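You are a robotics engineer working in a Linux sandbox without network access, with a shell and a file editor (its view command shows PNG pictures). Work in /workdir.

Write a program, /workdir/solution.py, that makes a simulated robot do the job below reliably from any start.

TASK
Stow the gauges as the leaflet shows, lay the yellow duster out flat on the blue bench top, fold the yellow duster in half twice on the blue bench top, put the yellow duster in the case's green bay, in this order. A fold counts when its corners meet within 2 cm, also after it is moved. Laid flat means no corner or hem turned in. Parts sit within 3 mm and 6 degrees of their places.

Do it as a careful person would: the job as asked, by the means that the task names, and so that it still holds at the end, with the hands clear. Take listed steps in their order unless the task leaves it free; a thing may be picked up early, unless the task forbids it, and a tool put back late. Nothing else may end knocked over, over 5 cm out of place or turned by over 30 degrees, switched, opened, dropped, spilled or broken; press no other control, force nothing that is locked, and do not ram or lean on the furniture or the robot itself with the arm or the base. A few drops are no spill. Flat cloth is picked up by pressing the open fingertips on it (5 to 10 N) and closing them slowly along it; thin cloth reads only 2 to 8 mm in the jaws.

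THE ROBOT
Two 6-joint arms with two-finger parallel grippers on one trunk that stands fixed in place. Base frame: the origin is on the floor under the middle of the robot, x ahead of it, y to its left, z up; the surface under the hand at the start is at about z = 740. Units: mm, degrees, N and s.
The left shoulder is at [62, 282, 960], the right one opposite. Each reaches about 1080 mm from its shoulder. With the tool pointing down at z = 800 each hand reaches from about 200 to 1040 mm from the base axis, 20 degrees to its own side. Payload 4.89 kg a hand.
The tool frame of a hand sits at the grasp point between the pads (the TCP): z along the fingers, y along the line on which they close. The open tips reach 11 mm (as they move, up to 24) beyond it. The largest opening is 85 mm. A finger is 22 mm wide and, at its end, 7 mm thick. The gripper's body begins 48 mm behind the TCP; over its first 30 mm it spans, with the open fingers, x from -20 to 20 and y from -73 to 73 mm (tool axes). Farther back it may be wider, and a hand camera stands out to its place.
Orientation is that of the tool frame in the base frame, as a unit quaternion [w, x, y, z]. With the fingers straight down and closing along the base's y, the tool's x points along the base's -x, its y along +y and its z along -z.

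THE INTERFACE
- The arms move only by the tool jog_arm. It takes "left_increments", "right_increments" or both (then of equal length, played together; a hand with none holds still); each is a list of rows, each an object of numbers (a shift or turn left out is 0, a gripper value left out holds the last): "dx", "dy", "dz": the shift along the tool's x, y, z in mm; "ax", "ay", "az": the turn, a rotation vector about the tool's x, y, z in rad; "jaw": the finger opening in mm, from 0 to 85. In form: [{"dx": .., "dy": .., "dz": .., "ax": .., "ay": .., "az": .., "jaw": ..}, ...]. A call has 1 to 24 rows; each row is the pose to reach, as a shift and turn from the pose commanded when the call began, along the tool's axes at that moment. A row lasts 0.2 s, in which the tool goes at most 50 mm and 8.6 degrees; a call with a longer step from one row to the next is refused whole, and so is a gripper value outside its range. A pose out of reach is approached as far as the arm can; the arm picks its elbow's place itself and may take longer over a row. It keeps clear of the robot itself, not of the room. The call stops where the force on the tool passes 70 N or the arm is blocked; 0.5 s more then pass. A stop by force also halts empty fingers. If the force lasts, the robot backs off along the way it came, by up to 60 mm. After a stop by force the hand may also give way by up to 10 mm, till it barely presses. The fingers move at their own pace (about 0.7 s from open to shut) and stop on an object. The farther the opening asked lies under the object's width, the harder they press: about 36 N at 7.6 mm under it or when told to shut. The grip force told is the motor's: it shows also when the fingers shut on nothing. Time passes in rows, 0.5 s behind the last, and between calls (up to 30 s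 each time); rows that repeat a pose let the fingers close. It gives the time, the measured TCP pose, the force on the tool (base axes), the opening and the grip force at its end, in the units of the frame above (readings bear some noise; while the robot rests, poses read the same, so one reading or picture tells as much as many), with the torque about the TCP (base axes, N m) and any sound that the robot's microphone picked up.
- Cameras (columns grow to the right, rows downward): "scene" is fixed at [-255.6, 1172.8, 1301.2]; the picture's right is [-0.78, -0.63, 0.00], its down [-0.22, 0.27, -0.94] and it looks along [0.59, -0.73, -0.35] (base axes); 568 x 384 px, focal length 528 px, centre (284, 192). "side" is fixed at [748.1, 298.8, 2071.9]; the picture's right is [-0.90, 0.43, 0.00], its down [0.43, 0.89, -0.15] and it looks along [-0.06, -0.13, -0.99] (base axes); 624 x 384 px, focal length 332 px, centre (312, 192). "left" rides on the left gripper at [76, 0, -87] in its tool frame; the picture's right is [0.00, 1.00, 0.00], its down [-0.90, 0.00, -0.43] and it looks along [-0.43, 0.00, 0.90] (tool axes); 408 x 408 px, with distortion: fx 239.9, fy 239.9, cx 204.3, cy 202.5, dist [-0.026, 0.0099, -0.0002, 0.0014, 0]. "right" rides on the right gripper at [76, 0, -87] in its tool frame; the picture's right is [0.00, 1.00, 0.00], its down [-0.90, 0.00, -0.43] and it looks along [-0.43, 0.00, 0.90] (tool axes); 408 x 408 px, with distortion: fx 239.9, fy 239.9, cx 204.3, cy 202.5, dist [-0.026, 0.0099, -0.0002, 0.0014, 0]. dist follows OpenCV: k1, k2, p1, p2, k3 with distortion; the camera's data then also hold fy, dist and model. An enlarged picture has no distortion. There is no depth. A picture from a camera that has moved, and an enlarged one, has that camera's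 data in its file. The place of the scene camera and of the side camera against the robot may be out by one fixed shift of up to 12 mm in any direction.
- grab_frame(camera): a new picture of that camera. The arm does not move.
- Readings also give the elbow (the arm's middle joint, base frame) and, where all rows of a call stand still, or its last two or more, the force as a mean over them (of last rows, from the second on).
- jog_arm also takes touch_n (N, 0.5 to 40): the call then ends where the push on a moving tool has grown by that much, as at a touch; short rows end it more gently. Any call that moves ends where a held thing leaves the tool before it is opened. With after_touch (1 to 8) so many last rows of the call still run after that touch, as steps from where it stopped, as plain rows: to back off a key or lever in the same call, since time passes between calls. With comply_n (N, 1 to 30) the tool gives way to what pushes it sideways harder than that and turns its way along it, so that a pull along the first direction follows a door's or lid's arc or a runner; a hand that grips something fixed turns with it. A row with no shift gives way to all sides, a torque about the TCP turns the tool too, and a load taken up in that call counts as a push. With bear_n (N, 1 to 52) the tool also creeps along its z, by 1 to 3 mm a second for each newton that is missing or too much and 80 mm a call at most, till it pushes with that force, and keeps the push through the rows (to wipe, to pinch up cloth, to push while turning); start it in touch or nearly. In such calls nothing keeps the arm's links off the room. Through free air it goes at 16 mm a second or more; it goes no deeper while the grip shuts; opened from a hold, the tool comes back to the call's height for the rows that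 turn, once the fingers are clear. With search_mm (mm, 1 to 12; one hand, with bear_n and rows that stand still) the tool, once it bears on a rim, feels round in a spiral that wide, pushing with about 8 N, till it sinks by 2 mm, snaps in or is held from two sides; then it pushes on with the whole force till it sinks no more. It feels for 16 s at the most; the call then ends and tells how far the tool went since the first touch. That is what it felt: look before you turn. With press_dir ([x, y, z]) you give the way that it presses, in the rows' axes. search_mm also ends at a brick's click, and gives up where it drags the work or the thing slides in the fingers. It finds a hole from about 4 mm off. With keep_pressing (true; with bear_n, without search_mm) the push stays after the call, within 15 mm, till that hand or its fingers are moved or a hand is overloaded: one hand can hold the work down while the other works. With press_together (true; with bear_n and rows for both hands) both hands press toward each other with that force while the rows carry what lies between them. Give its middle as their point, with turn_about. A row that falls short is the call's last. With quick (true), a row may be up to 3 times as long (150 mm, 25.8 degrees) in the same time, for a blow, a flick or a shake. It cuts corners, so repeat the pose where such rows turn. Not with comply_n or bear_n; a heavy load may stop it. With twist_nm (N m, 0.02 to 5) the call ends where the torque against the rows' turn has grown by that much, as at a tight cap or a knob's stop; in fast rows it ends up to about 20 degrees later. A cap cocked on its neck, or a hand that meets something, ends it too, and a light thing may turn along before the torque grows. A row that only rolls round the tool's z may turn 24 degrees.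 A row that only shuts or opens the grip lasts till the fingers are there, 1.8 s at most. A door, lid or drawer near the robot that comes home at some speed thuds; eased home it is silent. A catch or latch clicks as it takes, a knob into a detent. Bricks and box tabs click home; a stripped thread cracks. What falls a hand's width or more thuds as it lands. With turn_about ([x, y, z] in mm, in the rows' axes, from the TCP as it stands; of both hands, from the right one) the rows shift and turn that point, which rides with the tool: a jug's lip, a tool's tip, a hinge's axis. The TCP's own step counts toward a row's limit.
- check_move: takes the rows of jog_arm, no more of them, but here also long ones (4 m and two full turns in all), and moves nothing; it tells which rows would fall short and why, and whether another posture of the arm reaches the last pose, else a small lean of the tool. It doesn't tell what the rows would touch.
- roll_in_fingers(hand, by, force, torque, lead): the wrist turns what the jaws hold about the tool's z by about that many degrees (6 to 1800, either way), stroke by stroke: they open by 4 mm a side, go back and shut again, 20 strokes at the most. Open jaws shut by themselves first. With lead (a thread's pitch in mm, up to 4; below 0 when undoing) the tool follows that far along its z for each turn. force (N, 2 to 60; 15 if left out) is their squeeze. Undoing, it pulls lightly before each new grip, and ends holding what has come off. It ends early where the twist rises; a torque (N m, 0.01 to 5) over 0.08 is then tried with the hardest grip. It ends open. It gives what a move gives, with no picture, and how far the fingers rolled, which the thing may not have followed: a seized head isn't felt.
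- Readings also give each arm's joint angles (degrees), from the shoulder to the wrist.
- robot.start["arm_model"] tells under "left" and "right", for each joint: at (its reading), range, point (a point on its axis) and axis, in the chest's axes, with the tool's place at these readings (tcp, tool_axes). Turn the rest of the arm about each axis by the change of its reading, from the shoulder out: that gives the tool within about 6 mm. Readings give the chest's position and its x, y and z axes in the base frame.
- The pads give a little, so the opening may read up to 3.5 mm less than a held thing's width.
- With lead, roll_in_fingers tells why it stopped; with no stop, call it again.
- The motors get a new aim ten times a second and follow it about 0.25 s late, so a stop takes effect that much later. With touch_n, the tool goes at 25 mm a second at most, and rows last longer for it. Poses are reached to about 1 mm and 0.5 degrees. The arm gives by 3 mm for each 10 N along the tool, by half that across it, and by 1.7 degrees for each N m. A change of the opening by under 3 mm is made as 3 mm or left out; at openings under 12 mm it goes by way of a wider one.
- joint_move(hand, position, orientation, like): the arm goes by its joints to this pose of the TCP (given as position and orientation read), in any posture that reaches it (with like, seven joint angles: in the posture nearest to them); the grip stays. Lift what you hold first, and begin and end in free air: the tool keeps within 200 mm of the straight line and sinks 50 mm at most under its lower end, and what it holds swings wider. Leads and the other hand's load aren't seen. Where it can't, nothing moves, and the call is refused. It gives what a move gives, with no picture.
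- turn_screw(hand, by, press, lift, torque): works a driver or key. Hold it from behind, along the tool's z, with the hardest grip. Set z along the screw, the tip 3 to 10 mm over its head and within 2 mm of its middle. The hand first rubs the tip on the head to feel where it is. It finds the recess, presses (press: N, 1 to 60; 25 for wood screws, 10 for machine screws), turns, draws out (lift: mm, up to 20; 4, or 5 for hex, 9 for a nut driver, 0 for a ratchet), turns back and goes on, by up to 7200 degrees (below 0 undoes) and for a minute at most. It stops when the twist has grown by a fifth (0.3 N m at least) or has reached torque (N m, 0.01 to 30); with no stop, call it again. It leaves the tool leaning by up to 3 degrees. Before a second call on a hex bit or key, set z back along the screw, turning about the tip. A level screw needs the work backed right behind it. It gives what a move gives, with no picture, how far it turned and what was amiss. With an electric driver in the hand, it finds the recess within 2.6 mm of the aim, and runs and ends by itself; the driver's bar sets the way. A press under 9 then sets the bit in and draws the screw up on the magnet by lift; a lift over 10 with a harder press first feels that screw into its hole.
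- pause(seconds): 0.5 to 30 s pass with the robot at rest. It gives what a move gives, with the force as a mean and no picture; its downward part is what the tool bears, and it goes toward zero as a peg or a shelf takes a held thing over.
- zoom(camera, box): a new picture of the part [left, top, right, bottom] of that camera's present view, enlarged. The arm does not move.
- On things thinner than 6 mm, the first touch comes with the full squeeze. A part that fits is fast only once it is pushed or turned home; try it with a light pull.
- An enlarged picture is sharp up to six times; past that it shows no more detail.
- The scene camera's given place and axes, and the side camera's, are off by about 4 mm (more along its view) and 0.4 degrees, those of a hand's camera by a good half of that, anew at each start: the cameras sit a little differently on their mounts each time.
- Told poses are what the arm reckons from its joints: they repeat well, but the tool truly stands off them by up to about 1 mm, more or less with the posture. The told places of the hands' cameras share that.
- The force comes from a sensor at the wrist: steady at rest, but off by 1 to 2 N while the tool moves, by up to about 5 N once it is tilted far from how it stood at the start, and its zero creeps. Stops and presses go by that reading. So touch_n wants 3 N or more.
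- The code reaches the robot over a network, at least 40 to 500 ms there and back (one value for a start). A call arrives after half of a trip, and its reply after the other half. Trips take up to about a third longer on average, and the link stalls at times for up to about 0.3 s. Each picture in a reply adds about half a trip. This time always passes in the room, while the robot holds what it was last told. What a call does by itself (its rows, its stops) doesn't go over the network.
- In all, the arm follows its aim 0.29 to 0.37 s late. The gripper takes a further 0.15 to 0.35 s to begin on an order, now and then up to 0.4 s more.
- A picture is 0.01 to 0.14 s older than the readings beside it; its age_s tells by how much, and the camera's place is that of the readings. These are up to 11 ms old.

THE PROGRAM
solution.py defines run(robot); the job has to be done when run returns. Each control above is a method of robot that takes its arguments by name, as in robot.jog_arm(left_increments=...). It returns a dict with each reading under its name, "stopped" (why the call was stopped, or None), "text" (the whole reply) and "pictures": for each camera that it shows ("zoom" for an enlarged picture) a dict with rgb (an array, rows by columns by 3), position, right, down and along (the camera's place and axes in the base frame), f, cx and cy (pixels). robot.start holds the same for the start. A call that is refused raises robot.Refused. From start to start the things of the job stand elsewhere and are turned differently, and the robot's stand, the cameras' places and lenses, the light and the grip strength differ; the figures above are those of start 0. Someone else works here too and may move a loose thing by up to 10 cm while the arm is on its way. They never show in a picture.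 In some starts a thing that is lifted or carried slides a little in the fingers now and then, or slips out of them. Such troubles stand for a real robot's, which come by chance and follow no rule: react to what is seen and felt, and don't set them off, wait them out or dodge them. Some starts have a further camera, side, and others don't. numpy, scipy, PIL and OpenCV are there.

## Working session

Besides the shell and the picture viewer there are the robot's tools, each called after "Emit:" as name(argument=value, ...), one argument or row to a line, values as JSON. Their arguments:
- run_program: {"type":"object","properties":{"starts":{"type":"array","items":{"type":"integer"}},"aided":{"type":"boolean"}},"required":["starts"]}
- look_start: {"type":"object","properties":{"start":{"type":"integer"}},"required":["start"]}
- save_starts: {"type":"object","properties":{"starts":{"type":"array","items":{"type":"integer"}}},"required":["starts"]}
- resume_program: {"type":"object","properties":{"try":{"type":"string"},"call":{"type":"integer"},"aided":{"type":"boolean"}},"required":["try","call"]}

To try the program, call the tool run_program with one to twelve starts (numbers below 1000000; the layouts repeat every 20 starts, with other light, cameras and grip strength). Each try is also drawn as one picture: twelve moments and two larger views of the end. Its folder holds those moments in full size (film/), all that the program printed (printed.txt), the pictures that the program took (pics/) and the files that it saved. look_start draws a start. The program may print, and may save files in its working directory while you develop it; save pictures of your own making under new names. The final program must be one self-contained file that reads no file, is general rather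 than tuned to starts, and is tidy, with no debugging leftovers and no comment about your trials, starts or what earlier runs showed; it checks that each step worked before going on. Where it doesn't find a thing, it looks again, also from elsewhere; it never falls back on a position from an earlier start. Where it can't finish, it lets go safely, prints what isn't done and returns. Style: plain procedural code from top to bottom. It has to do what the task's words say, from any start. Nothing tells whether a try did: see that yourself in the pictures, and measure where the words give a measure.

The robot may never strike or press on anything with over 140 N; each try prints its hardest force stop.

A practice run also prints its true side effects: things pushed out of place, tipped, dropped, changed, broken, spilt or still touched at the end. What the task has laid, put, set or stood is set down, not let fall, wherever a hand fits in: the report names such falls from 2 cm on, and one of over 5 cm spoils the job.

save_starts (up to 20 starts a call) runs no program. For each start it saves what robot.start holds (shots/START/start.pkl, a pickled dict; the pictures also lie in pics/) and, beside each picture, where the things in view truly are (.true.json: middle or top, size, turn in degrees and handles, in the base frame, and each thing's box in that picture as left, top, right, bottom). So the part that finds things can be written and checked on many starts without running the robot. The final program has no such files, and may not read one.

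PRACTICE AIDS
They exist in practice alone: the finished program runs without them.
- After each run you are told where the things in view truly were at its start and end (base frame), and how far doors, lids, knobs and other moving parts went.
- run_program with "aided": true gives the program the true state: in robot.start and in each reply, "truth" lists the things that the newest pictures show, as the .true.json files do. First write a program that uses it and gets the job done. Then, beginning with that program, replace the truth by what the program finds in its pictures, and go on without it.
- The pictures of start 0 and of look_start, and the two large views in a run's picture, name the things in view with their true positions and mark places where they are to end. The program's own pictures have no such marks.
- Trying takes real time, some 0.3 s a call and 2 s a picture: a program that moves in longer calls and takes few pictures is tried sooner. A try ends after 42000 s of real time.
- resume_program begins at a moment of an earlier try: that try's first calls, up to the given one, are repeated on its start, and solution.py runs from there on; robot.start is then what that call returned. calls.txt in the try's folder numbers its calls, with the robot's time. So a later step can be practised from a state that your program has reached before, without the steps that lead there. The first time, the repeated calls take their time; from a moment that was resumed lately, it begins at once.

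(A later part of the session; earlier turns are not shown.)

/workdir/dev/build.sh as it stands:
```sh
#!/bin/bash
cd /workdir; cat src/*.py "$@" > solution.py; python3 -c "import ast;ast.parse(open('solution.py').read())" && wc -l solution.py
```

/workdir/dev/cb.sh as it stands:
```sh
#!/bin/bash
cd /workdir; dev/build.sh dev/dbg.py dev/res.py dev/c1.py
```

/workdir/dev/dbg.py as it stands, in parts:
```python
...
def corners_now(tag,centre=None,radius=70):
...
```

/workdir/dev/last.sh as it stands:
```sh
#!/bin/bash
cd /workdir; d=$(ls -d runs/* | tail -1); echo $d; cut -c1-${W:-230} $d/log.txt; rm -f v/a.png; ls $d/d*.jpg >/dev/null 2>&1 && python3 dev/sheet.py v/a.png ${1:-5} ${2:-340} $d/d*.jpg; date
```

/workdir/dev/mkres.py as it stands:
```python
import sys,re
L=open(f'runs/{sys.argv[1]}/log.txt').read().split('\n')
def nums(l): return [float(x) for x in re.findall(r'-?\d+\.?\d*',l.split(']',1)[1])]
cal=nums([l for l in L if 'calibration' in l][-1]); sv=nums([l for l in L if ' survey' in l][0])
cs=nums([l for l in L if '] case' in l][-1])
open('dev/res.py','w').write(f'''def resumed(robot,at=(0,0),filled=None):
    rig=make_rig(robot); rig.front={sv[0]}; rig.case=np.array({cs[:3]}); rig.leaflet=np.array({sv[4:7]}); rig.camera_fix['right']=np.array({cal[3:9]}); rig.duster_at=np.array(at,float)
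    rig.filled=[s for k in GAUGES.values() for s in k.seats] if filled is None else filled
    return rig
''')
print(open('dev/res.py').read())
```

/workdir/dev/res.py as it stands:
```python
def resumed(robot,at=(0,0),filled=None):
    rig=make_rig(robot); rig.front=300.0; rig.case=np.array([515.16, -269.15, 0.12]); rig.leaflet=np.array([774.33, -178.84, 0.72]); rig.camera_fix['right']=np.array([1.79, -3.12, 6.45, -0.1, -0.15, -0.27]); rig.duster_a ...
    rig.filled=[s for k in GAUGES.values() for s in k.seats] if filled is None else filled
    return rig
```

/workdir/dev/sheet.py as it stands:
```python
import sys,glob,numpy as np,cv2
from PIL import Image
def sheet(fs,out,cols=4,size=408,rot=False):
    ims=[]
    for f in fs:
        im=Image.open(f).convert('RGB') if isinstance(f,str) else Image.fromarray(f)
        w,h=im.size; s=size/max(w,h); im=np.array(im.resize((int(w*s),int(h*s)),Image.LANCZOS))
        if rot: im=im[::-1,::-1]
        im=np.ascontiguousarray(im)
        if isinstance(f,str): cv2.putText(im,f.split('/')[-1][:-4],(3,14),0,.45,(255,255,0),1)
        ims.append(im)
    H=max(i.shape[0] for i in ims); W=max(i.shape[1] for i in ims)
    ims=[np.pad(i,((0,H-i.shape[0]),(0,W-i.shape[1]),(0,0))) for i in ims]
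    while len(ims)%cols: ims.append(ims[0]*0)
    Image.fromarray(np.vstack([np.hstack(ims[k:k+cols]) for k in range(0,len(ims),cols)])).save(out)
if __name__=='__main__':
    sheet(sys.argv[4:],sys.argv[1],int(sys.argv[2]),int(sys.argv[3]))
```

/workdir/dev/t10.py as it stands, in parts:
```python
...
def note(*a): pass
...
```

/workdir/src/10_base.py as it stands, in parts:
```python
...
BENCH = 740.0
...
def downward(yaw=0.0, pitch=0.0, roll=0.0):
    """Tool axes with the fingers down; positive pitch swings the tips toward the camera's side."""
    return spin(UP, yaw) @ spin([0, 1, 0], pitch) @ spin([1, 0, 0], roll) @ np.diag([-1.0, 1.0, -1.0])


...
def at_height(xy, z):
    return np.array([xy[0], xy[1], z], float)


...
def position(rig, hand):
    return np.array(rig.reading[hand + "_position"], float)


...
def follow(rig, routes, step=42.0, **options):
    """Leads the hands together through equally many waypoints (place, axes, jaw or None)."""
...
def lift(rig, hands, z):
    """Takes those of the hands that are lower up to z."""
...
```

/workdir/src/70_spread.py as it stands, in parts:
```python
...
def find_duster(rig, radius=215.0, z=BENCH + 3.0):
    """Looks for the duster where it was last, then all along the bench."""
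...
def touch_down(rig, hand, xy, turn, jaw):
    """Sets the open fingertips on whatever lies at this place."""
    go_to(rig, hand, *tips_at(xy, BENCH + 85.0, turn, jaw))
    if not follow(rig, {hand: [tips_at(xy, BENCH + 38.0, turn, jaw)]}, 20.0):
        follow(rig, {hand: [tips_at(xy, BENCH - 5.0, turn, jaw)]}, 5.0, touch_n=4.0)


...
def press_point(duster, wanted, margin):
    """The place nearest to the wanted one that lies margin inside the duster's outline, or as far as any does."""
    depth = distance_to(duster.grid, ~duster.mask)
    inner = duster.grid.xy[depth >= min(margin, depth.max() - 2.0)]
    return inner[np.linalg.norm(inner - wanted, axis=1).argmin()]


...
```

```bash
cd /workdir; grep -v -E "\] (case|held|push|seat) " runs/058_start101/log.txt | cut -c1-200 | head -120; ls runs/058_start101/*.jpg
```

```text
[28 29s] calibration [ 615.31 -220.81    0.18    2.83   -0.33   -1.57    0.11    0.03   -0.36] 1.0
[28 29s] survey 402.5 [ 615.31 -220.81    0.18] [ 875.39 -158.58   -2.15] 10
[30 33s] identify [742.76 148.93] 0.86 small plug [744.42 148.76   0.  ]
[30 33s] grip small plug left 0.0 0.0 15.0 24.0
[39 51s] set down small plug [695.01 145.07 759.8 ] 790.0 14.7 stopped in row 11 (left hand): the force on the tool changed by as much as 
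[45 63s] identify [695.61 144.66] 0.87 small plug [697.03 144.48   0.  ]
[45 63s] grip small plug right 0.0 0.0 15.0 38.0
[62 86s] identify [909.    95.44] 0.86 middle plug [912.55  95.57   0.  ]
[62 86s] grip middle plug left -30.0 -12.0 15.0 21.83
[71 107s] set down middle plug [754.29 -50.01 759.97] 790.4 14.7 stopped in row 11 (left hand): the force on the tool changed by as much as 
[77 119s] identify [755.21 -49.56] 0.87 middle plug [755.76 -49.78   0.  ]
[77 119s] grip middle plug right 0.0 0.0 15.0 38.0
[82 126s] LOST middle plug [755.96 -50.51 807.6 ] 857.5 6.0 stopped in row 3 (right hand): the held thing left the tool; the commanded 
[87 130s] identify [722.21  -1.02] 0.36 small plug [718.43   2.77   0.  ]
[95 138s] fallen middle plug 0.6 [734.73  -5.61 751.19] [-0.49  0.87 -0.01]
[96 138s] check every row is in reach
[96 138s] rescue right -60.56 0.0 0.29 23.6 10.48
[99 156s] GRIP FAILED 14.7 [-0.34  0.39 -0.25] None
[103 162s] identify [811.24  34.12] 0.87 large plug [811.66  33.95   0.  ]
[103 162s] grip large plug right 0.0 0.0 15.0 38.0
[122 188s] identify [686.02 -55.05] 0.58 small plug [681.38 -61.84   0.  ]
[130 196s] fallen middle plug 0.64 [700.95 -63.94 751.35] [-0.99  0.16 -0.01]
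[131 196s] check every row is in reach
[131 196s] rescue right -9.12 0.0 0.46 15.0 11.33
[136 212s] LOST middle plug [514.82  85.39 808.4 ] 835.4 6.0 stopped in row 8 (right hand): the held thing left the tool; the commanded 
[141 216s] identify [485.76  72.74] 0.66 small plug [483.12  69.97   0.  ]
[160 231s] survey 402.5 [ 615.25 -222.5     0.  ] [ 874.27 -157.29   -2.15] 8
[163 242s] identify [482.4   71.82] 0.64 small plug [483.13  70.74   0.  ]
[182 257s] survey 402.5 [ 615.25 -218.75    0.  ] [ 873.96 -157.23   -2.15] 8
[185 268s] identify [482.94  71.04] 0.65 small plug [483.55  69.84   0.  ]
[204 282s] survey 402.5 [ 615.25 -221.25    0.  ] [ 874.05 -157.28   -2.15] 8
[207 294s] identify [482.98  71.19] 0.66 small plug [483.77  70.3    0.  ]
[226 309s] survey 402.5 [ 615.25 -221.25    0.  ] [ 874.26 -157.28   -2.15] 8
[229 320s] identify [483.04  71.53] 0.63 small plug [483.81  70.27   0.  ]
[248 336s] survey 402.5 [ 615.25 -218.75    0.  ] [ 874.04 -157.18   -2.15] 7
[251 349s] identify [765.59  55.01] 0.84 vee block [760.57  54.57 105.22]
[251 349s] grip vee block right -74.78 0.0 28.0 36.34
[258 363s]   rigid [ 1.59 -0.59  0.  ]
[260 367s] ENTRY None [ 0.32  3.16 40.5 ]
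[264 378s] set down vee block [ 754.61 -394.68  759.8 ] 778.8 28.1 stopped in row 11 (right hand): the force on the tool changed by as much as
[268 382s] identify [ 757.73 -395.3 ] 0.83 vee block [ 754.56 -395.07    0.34]
[268 382s] grip vee block right 0.34 0.0 28.0 37.99
[273 389s] LOST vee block [ 754.91 -395.81  808.2 ] 846.8 18.9 stopped in row 3 (right hand): the held thing left the tool; the commanded 
[276 392s] identify [ 759.57 -393.56] 0.84 vee block [ 756.49 -393.51  177.56]
[276 392s] grip vee block right -2.44 0.0 28.0 37.95
[283 403s]   rigid [1.7  0.64 0.  ]
[290 414s] identify [573.45   3.77] 0.92 cylinder square [567.3    3.78   0.  ]
[290 414s] grip cylinder square right 15.0 0.0 19.6 37.67
[296 424s] LOST cylinder square [ 724.15 -269.57  807.7 ] 853.2 10.8 stopped in row 10 (right hand): the held thing left the tool; the commanded
[310 435s] fallen cylinder square 0.89 [ 681.33 -194.38  784.34] [-0.  0.  1.]
[311 435s] check every row is in reach
[311 435s] rescue right 0.0 0.0 0.17 19.6 33.49
[316 464s] LOST cylinder square [634.01 -50.24 844.13] 893.2 10.8 stopped in row 6 (right hand): the held thing left the tool; the commanded 
[319 467s] identify [641.97 -65.75] 0.42 vee block [643.45 -61.82  95.16]
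[327 475s] fallen cylinder square 0.79 [648.26 -66.33 750.06] [-0.1   0.99  0.05]
[328 475s] check every row is in reach
[328 475s] rescue right 95.46 45.0 -42.32 19.6 23.54
[335 520s] set down cylinder square [635.23 -50.34 760.04] 769.2 19.6 stopped in row 11 (right hand): the force on the tool changed by as much as
[339 524s] identify [640.25 -50.55] 0.94 cylinder square [634.41 -50.13   0.  ]
[339 524s] grip cylinder square right 0.0 0.0 19.6 38.0
[356 549s] identify [537.3  -45.33] 0.92 vee block [533.42 -46.48 146.8 ]
[356 549s] grip vee block right -33.2 0.0 28.0 37.26
[361 558s] LOST vee block [531.92 -46.42 807.51] 847.0 18.9 stopped in row 3 (right hand): the held thing left the tool; the commanded 
[364 562s] identify [541.31 -47.31] 0.89 vee block [537.32 -48.56 149.02]
[364 562s] grip vee block right -30.98 0.0 28.0 37.31
[379 585s] identify [ 678.74 -455.59] 0.92 middle ring [ 679.13 -455.5     0.  ]
[379 585s] grip middle ring right -30.0 0.0 40.0 37.33
[386 596s]   rigid [ 1.77 -0.58  0.  ]
[393 608s] identify [ 488.47 -413.96] 0.92 large ring [ 488.92 -413.87    0.  ]
[393 608s] grip large ring right 0.0 0.0 46.0 38.0
[408 632s] identify [ 649.84 -383.42] 0.91 small ring [ 655.35 -383.47    0.  ]
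[408 632s] grip small ring right 0.0 0.0 34.0 38.0
[426 660s] identify [482.51  70.82] 0.66 small plug [483.08  70.28   0.  ]
[445 677s] survey 402.5 [ 615.25 -221.25    0.  ] [ 874.18 -157.28   -2.15] 2
[448 687s] identify [483.23  71.14] 0.63 small plug [484.19  69.91   0.  ]
[467 703s] survey 402.5 [ 615.25 -221.25    0.  ] [ 874.51 -157.25   -2.15] 2
[470 713s] identify [482.85  71.48] 0.63 small plug [483.61  70.38   0.  ]
[489 731s] survey 402.5 [ 615.25 -218.75    0.  ] [ 874.54 -157.15   -2.15] 1
[492 742s] identify [483.19  70.79] 0.65 small plug [483.79  69.83   0.  ]
[511 760s] survey 402.5 [ 615.25 -221.25    0.  ] [ 874.01 -157.28   -2.15] 2
[514 770s] identify [483.01  71.29] 0.63 small plug [484.14  70.03   0.  ]
[533 786s] survey 402.5 [ 615.25 -221.25    0.  ] [ 874.5  -157.29   -2.15] 2
runs/058_start101/d087_unknown.jpg
runs/058_start101/d095_fallen.jpg
runs/058_start101/d122_unknown.jpg
runs/058_start101/d130_fallen.jpg
runs/058_start101/d258_held.jpg
runs/058_start101/d283_held.jpg
runs/058_start101/d310_fallen.jpg
runs/058_start101/d319_unknown.jpg
runs/058_start101/d327_fallen.jpg
runs/058_start101/d386_held.jpg
runs/058_start101/d424_seats.jpg
runs/058_start101/d536_seats.jpg
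```

```bash
cd /workdir && grep -v -E "\] (case|held|push|seat|identify|grip) " runs/058_start112/log.txt | cut -c1-200 | head -120
```

```text
[28 39s] calibration [ 564.28 -220.78    0.24   -0.33   -2.64   -5.55   -0.14   -0.     -0.1 ] 1.0
[28 39s] survey 352.5 [ 564.28 -220.78    0.24] [ 828.1  -116.42    1.43] 12
[35 50s] LOST middle plug [752.    49.24 808.3 ] 857.5 5.6 stopped in row 3 (right hand): the held thing left the tool; the commanded 
[48 64s] fallen middle plug 0.58 [762.03  84.27 751.86] [ 0.33  0.94 -0.02]
[49 64s] check every row is in reach
[49 64s] rescue left 70.92 45.0 -46.32 15.0 20.5
[57 103s] set down middle plug [679.88 160.28 759.79] 788.8 14.8 stopped in row 10 (left hand): the force on the tool changed by as much as 
[109 191s] nothing at [585.68 337.05]
[118 210s]   rigid [ 1.75 -1.14  0.  ]
[148 266s]   rigid [1.86 1.   0.  ]
[192 342s] LOST small ring [ 596.81 -242.2   808.5 ] 834.9 23.2 stopped in row 7 (right hand): the held thing left the tool; the commanded 
[206 355s] fallen small ring 0.77 [ 540.94 -293.96  757.42] [-0.01  0.01 -1.  ]
[207 355s] check every row is in reach
[207 355s] rescue right -90.0 0.0 -0.45 34.0 24.69
[214 381s] set down small ring [ 544.76 -395.61  759.17] 765.7 33.6 stopped in row 10 (right hand): the force on the tool changed by as much as
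[235 417s] duster [554.4 400.2] [244. 159.] 36.02 share 0.35 whole 1  0.35 [[607,446,742],[584,332,775],[516,273,741],[526,469,741]]
[235 417s] comb 126.02
[246 446s] duster [580.5 125.6] [247. 182.] -81.26 share 0.39 whole 2  0.39 [[572,199,741],[671,93,750],[667,15,741],[487,134,741]]
[246 446s] comb 8.74
[257 476s] duster [516.3  70.7] [285. 256.] 46.14 share 0.71 CUT 4  0.73 [[446,-47,767],[329,58,742],[523,261,741],[658,30,741]]
[259 478s] duster [515.8  71.1] [284. 255.] 46.01 share 0.71 whole 4  0.73 [[446,-47,767],[329,58,742],[523,261,741],[658,30,741]]
[259 478s] square up 49.54
[266 493s] duster [504.7  69.5] [288. 246.] 42.88 share 0.7 CUT 4  0.72 [[438,-55,759],[319,62,738],[527,257,741],[634,19,741]]
[268 495s] duster [504.6  69.7] [288. 246.] 42.83 share 0.7 whole 4  0.72 [[438,-55,759],[319,62,738],[527,257,741],[634,19,741]]
[268 495s] square up 46.98
[275 510s] duster [505.8  71.7] [288. 246.] 43.22 share 0.69 CUT 4  0.71 [[442,-57,750],[320,64,738],[526,259,741],[633,20,741]]
[277 512s] duster [505.  72.] [288. 245.] 43.21 share 0.69 whole 4  0.71 [[442,-57,750],[320,64,738],[526,259,741],[633,20,741]]
[277 512s] square up 46.99
[284 527s] duster [504.1  73.7] [286. 246.] 42.0 share 0.69 whole 4  0.69 [[436,-49,750],[319,71,737],[529,261,741],[629,18,741]]
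[284 527s] square up 45.39
[291 541s] duster [503.9  74.8] [286. 246.] 40.71 share 0.68 whole 4  0.7 [[435,-47,750],[319,76,737],[533,261,741],[628,16,741]]
[291 541s] square up 44.55
[298 555s] duster [504.1  75.9] [285. 246.] 39.4 share 0.69 whole 4  0.7 [[435,-47,750],[319,81,736],[537,262,741],[627,14,741]]
[298 555s] square up 43.26
[305 569s] duster [504.8  76.2] [285. 246.] 37.69 share 0.69 whole 4  0.71 [[434,-44,751],[320,87,737],[544,261,741],[625,11,741]]
[305 569s] square up 42.11
[312 583s] duster [506.4  77.5] [286. 246.] 36.44 share 0.69 whole 4  0.7 [[434,-41,751],[322,92,738],[550,261,741],[625,9,741]]
[312 583s] square up 41.35
[319 596s] duster [506.5  76.5] [286. 246.] 35.42 share 0.69 whole 4  0.71 [[432,-41,751],[322,94,738],[554,260,741],[624,6,741]]
[319 596s] square up 40.15
[326 610s] duster [507.6  77.5] [286. 245.] 34.15 share 0.68 whole 4  0.7 [[432,-38,751],[324,99,738],[560,260,741],[622,4,741]]
[326 610s] square up 39.25
[333 624s] duster [508.9  78. ] [286. 244.] 32.64 share 0.68 whole 4  0.7 [[430,-36,751],[326,104,739],[566,258,741],[621,2,741]]
[333 624s] square up 37.88
[340 638s] duster [510.   78.2] [287. 244.] 31.08 share 0.68 whole 4  0.7 [[429,-33,751],[328,109,741],[572,257,741],[619,-1,741]]
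[340 638s] square up 36.65
[347 652s] duster [510.6  78.8] [286. 243.] 29.53 share 0.68 whole 4  0.69 [[427,-30,751],[329,114,741],[577,256,741],[616,-4,741]]
[347 652s] square up 35.44
[354 666s] duster [510.5  80.2] [286. 241.] 29.03 share 0.67 whole 4  0.69 [[429,-27,751],[330,116,741],[579,255,741],[612,-4,741]]
[354 666s] square up 35.88
[361 680s] duster [509.9  80.7] [286. 239.] 28.19 share 0.66 whole 4  0.68 [[429,-26,751],[330,118,741],[582,254,741],[607,-5,741]]
[361 680s] square up 35.95
[368 694s] duster [509.7  80.5] [286. 238.] 27.9 share 0.66 whole 4  0.68 [[428,-25,751],[330,119,741],[583,253,741],[605,-6,741]]
[368 694s] square up 35.72
[375 708s] duster [508.3  80.9] [286. 237.] 27.03 share 0.65 whole 4  0.67 [[426,-24,751],[330,122,741],[584,252,741],[601,-7,741]]
[375 708s] square up 35.17
[382 722s] duster [508.3  81.3] [286. 237.] 26.79 share 0.65 whole 4  0.67 [[426,-23,751],[330,122,741],[585,251,741],[600,-8,741]]
[382 722s] square up 34.92
[389 736s] duster [507.8  80.4] [286. 237.] 26.39 share 0.65 whole 4  0.67 [[425,-23,751],[330,123,741],[586,251,741],[600,-9,741]]
[389 736s] square up 34.66
[396 750s] duster [509.   81.1] [286. 238.] 26.62 share 0.66 whole 4  0.67 [[425,-23,752],[330,124,741],[586,252,741],[602,-8,741]]
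[396 750s] square up 34.3
[403 764s] duster [509.1  80.9] [286. 238.] 26.5 share 0.66 whole 4  0.67 [[424,-23,752],[331,124,741],[586,252,741],[603,-8,741]]
[403 764s] square up 34.22
[410 778s] duster [509.5  81.1] [286. 239.] 26.51 share 0.66 whole 4  0.67 [[424,-23,752],[331,124,741],[586,252,741],[604,-8,741]]
[410 778s] square up 33.79
[417 792s] duster [509.   81.5] [286. 238.] 26.28 share 0.66 whole 4  0.67 [[424,-22,752],[331,125,741],[587,252,741],[602,-8,741]]
[417 792s] square up 34.09
[424 806s] duster [509.5  81.2] [286. 239.] 26.24 share 0.66 whole 4  0.68 [[424,-22,752],[331,125,741],[587,252,741],[603,-8,741]]
[424 806s] square up 33.74
[431 820s] duster [509.1  81.3] [286. 239.] 26.17 share 0.66 whole 4  0.67 [[424,-22,752],[331,126,741],[587,252,741],[603,-8,741]]
[431 820s] square up 33.78
[438 834s] duster [509.8  81.3] [286. 240.] 26.01 share 0.66 whole 4  0.68 [[423,-21,752],[332,126,741],[588,252,741],[604,-9,741]]
[438 834s] square up 33.35
[445 848s] duster [509.8  81.7] [286. 239.] 25.81 share 0.66 whole 4  0.67 [[424,-21,752],[332,127,741],[588,252,741],[602,-9,741]]
[445 848s] square up 33.54
[452 862s] duster [509.6  81.9] [286. 239.] 25.57 share 0.66 whole 4  0.67 [[423,-20,752],[332,128,741],[589,252,741],[603,-9,741]]
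[452 862s] square up 33.32
```

```bash
cd /workdir && python3 dev/sheet.py v/a.png 4 380 runs/058_start112/d235_top.jpg runs/058_start112/d246_top.jpg runs/058_start112/d259_top.jpg runs/058_start112/d268_top.jpg runs/058_start112/d291_top.jpg runs/058_start112/d333_top.jpg runs/058_start112/d452_top.jpg runs/058_start101/d122_unknown.jpg; cat runs/05[248]_start*/log.txt | grep identify | awk '{for(i=1;i<=NF;i++) if($i ~ /^0\.[0-9]+$/ && $(i+1) ~ /^[a-z]/) {print $i, $(i+2); break}}' | sort | uniq -c | awk '{printf "%s:%s:%s ", $2,$3,$1}'
```

```text
0.23:block:1 0.25:block:1 0.26:block:1 0.3:block:1 0.31:block:1 0.33:block:3 0.33:square:1 0.34:block:7 0.34:square:1 0.35:block:1 0.36:plug:1 0.37:plug:2 0.38:plug:5 0.39:plug:4 0.4:plug:8 0.41:plug:3 0.42:block:1 0.5:plug:1 0.58:plug:1 0.63:plug:4 0.64:plug:1 0.65:plug:2 0.66:plug:3 0.79:block:3 0.8:block:2 0.82:block:1 0.83:block:3 0.83:plug:2 0.84:block:8 0.84:plug:3 0.84:square:1 0.85:block:2 0.85:plug:3 0.85:square:1 0.86:block:6 0.86:plug:13 0.86:square:1 0.87:block:4 0.87:plug:26 0.87:square:2 0.88:plug:23 0.88:ring:1 0.88:square:1 0.89:block:13 0.89:plug:23 0.89:square:2 0.9:block:32 0.9:plug:10 0.9:ring:4 0.9:square:3 0.91:block:8 0.91:plug:1 0.91:ring:8 0.91:square:4 0.92:block:4 0.92:ring:28 0.92:square:5 0.93:block:8 0.93:ring:32 0.93:square:2 0.94:block:8 0.94:ring:21 0.94:square:2 0.95:block:11 0.95:ring:8 0.95:square:2 0.96:block:3 
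```

View /workdir/v/a.png

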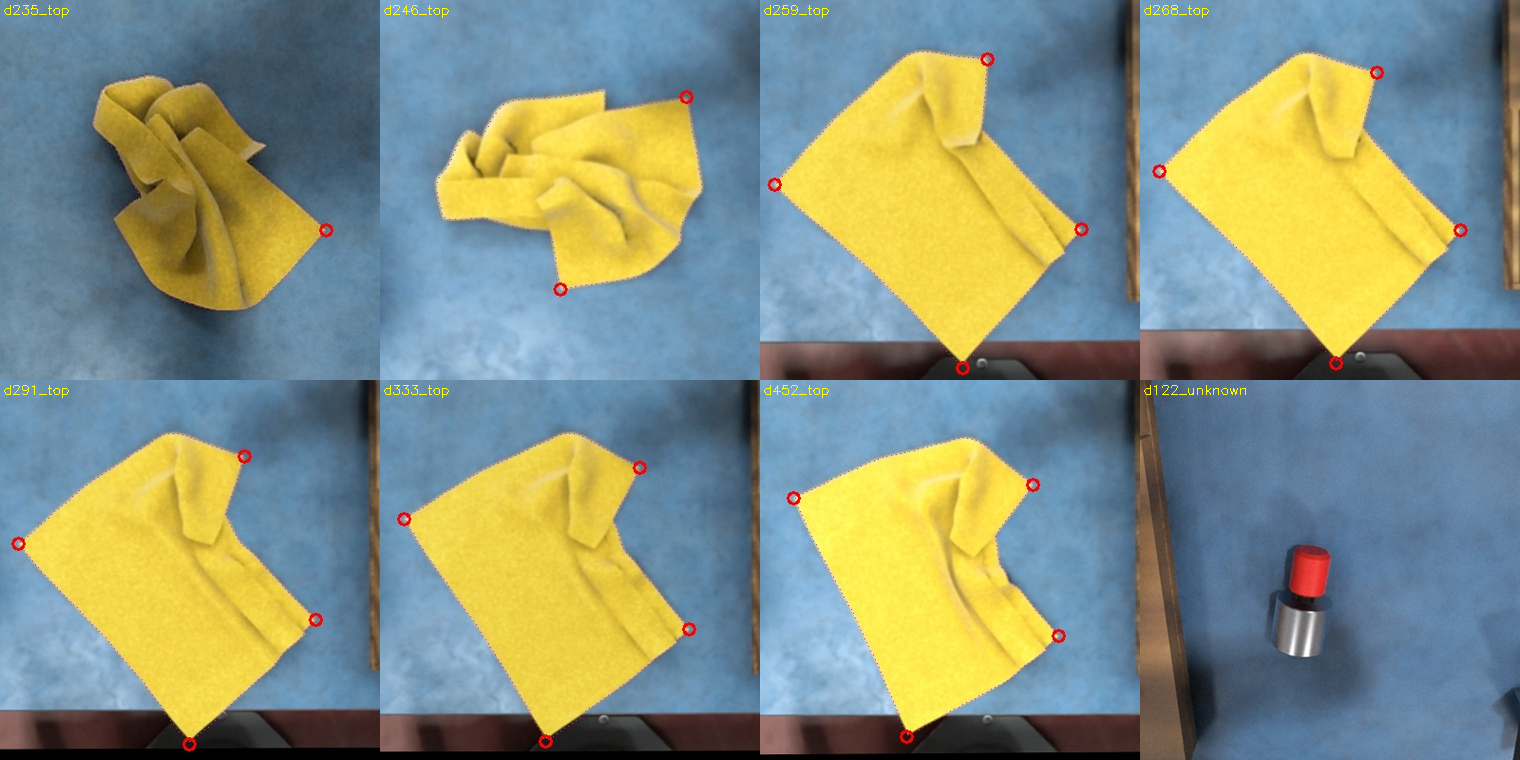

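```bash
cd /workdir && sed -n 258,278p runs/058_start112/calls.txt | cut -c1-260; ls runs/058_start112 | head -50 | tr '\n' ' '; ls runs/058_start112/film
```

```text
258 478.5 s jog_arm
259 478.7 s zoom
260 481.9 s jog_arm
261 483.3 s jog_arm
262 486.1 s jog_arm
263 488.8 s jog_arm
264 490.4 s jog_arm
265 493.1 s jog_arm
266 493.4 s zoom
267 495.2 s jog_arm
268 495.5 s zoom
269 498.7 s jog_arm
270 500.2 s jog_arm
271 502.9 s jog_arm
272 505.5 s jog_arm
273 507.2 s jog_arm
274 510.0 s jog_arm
275 510.2 s zoom
276 512.0 s jog_arm
277 512.3 s zoom
278 515.4 s jog_arm
calls.txt d040_unknown.jpg d048_fallen.jpg d118_held.jpg d148_held.jpg d206_fallen.jpg d232_seats.jpg d235_top.jpg d246_top.jpg d257_top.jpg d259_top.jpg d266_top.jpg d268_top.jpg d275_top.jpg d277_top.jpg d284_top.jpg d291_top.jpg d298_top.jpg d305_top.jpg d312_top.jpg d319_top.jpg d326_top.jpg d333_top.jpg d340_top.jpg d347_top.jpg d354_top.jpg d361_top.jpg d368_top.jpg d375_top.jpg d382_top.jpg d389_top.jpg d396_top.jpg d403_top.jpg d410_top.jpg d417_top.jpg d424_top.jpg d431_top.jpg d438_top.jpg d445_top.jpg d452_top.jpg film film.png log.txt pics printed.txt solution.py 00_0s.png
01_43s.png
02_64s.png
03_111s.png
04_162s.png
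05_206s.png
06_289s.png
07_361s.png
08_500s.png
09_687s.png
10_764s.png
11_880s.png
```

View /workdir/runs/058_start112/film.png

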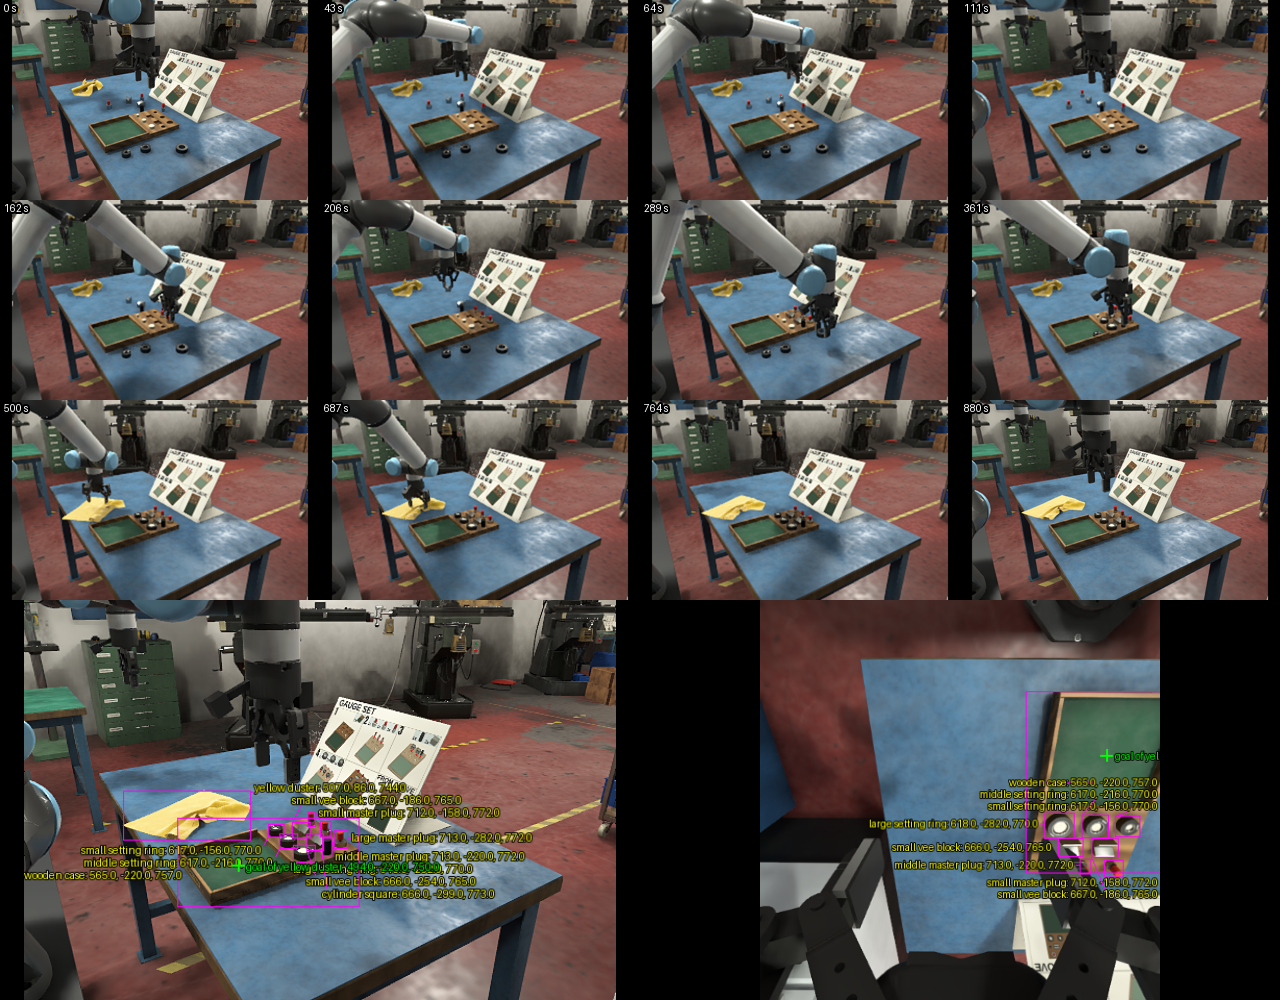

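```bash
cd /workdir && python3 dev/mkres.py 058_start112 && cat > dev/c1.py <<'EOF'
def run(robot):
    rig=resumed(robot,(515,71))
    duster=find_duster(rig)
    xy=press_point(duster,duster.centre,60.)
    note('xy',xy)
    hand='right'; jaw=85.; yaw=49.5; 
    touch_down(rig,hand,xy,downward(yaw),jaw)
    note('touch',position(rig,hand),rig.reading['right_ft_force'],rig.reading['right_wrist_torque'],rig.reading['stopped'])
    corners_now('touch',None,170)
    here=position(rig,hand); target=np.array([532.,95.,here[2]])
    follow(rig,{hand:[((here+target)/2,downward(25.),None)]+[(target,downward(0.),None)]*2},18.,bear_n=4.)
    note('glided',position(rig,hand),rig.reading['right_ft_force'],rig.reading['right_wrist_torque'],rig.reading['stopped'])
    corners_now('glided',None,170)
    lift(rig,[hand],BENCH+110)
    note('lifted',position(rig,hand),rig.reading['right_ft_force'],rig.reading['right_wrist_torque'],rig.reading['stopped'])
    corners_now('lifted',at_height(target,BENCH),170)
    duster=find_duster(rig)
EOF
dev/cb.sh
```

```text
def resumed(robot,at=(0,0),filled=None):
    rig=make_rig(robot); rig.front=352.5; rig.case=np.array([564.91, -220.82, 0.22]); rig.leaflet=np.array([828.1, -116.42, 1.43]); rig.camera_fix['right']=np.array([-0.33, -2.64, -5.55, -0.14, -0.0, -0.1]); rig.duster_at=np.array(at,float)
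    rig.filled=[s for k in GAUGES.values() for s in k.seats] if filled is None else filled
    return rig

1897 solution.py
```

Emit:
resume_program(
  try="058_start112",
  call=259,
  aided=true,
)

```text
start 112: the program ran to its end; ended at 498 s after 15 calls; force stops 0; side effects: none; picture: runs/059_start112/film.png
truly, at the start (base frame, mm): small setting ring middle [455.0, -373.0, 748.0], turned 110.0 degrees; small master plug middle [776.0, -133.0, 762.0], turned -101.0 degrees; middle setting ring middle [530.0, -382.0, 748.0], turned -125.0 degrees; middle master plug middle [751.0, 49.0, 762.0], turned 93.0 degrees; large setting ring middle [645.0, -456.0, 748.0], turned 48.0 degrees; large master plug middle [555.0, 49.0, 762.0], turned 67.0 degrees; small vee block middle [679.0, 66.0, 755.0], turned -123.0 degrees; small vee block middle [706.0, -25.0, 755.0], turned 16.0 degrees; cylinder square middle [673.0, -94.0, 763.0], turned 176.0 degrees; yellow duster middle [558.0, 403.0, 758.0], its own corners [[607.0, 446.0, 742.0], [584.0, 332.0, 775.0], [516.0, 273.0, 741.0], [526.0, 469.0, 741.0]], 35% lying open; blue bench top top [700.0, -10.0, 740.0], turned -90.0 degrees; case's green bay top [493.0, -220.0, 750.0], turned -90.0 degrees; wooden case middle [565.0, -220.0, 757.0], turned -90.0 degrees
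truly, at the end (base frame, mm): small setting ring middle [617.0, -156.0, 770.0], turned -172.0 degrees; small master plug middle [712.0, -158.0, 772.0], turned -101.0 degrees; middle setting ring middle [617.0, -216.0, 770.0], turned -125.0 degrees; middle master plug middle [713.0, -220.0, 772.0], turned 18.0 degrees; large setting ring middle [618.0, -282.0, 770.0], turned 49.0 degrees; large master plug middle [713.0, -282.0, 772.0], turned 67.0 degrees; small vee block middle [666.0, -254.0, 765.0], turned 91.0 degrees; small vee block middle [667.0, -186.0, 765.0], turned -90.0 degrees; cylinder square middle [666.0, -299.0, 773.0], turned -92.0 degrees; yellow duster middle [505.0, 71.0, 743.0], its own corners [[439.0, -57.0, 751.0], [320.0, 67.0, 738.0], [529.0, 257.0, 741.0], [645.0, 20.0, 741.0]], 72% lying open; blue bench top top [700.0, -10.0, 740.0], turned -90.0 degrees; case's green bay top [494.0, -220.0, 750.0], turned -90.0 degrees
truly, parts that move: bar lathe emergency stop switch slides from 0 (shut) to 12 (open) mm: 0 at the start, 0 to 0 on the way, 0 at the end
```

```bash
cd /workdir && W=200 dev/last.sh 3 500
```

```text
runs/059_start112
[5 482s] duster [516.3  70.8] [284. 256.] 46.04 share 0.71 whole 4  0.73 [[446,-47,767],[329,58,742],[523,261,741],[658,30,741]]
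[5 482s] xy [516.  71.]
[8 489s] touch [516.5  71.1 754.3] [0.3, -0.1, 3.0] [0.03, -0.04, 0.03] stopped in row 9 (right hand): the force on the tool changed by as much as 
[9 489s] touch [[448,-50,764],[329,58,742],[525,260,741],[658,31,741]] jaws 85.3 85.3
[10 492s] glided [531.5  94.9 754.1] [0.5, -1.1, 3.8] [-0.02, -0.04, 0.0] None
[11 492s] glided [[440,-57,751],[320,67,738],[529,257,741],[642,19,741]] jaws 85.3 85.3
[12 494s] lifted [531.8  94.  848.2] [0.2, -0.8, 0.5] [0.1, 0.0, 0.0] None
[13 494s] lifted [[439,-57,751],[320,67,738],[529,257,741],[645,20,741]] jaws 85.3 85.3
[15 497s] duster [507.8  69.3] [289. 251.] 41.97 share 0.71 whole 4  0.72 [[439,-57,751],[320,67,738],[529,257,741],[645,20,741]]
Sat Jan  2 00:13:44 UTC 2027
```

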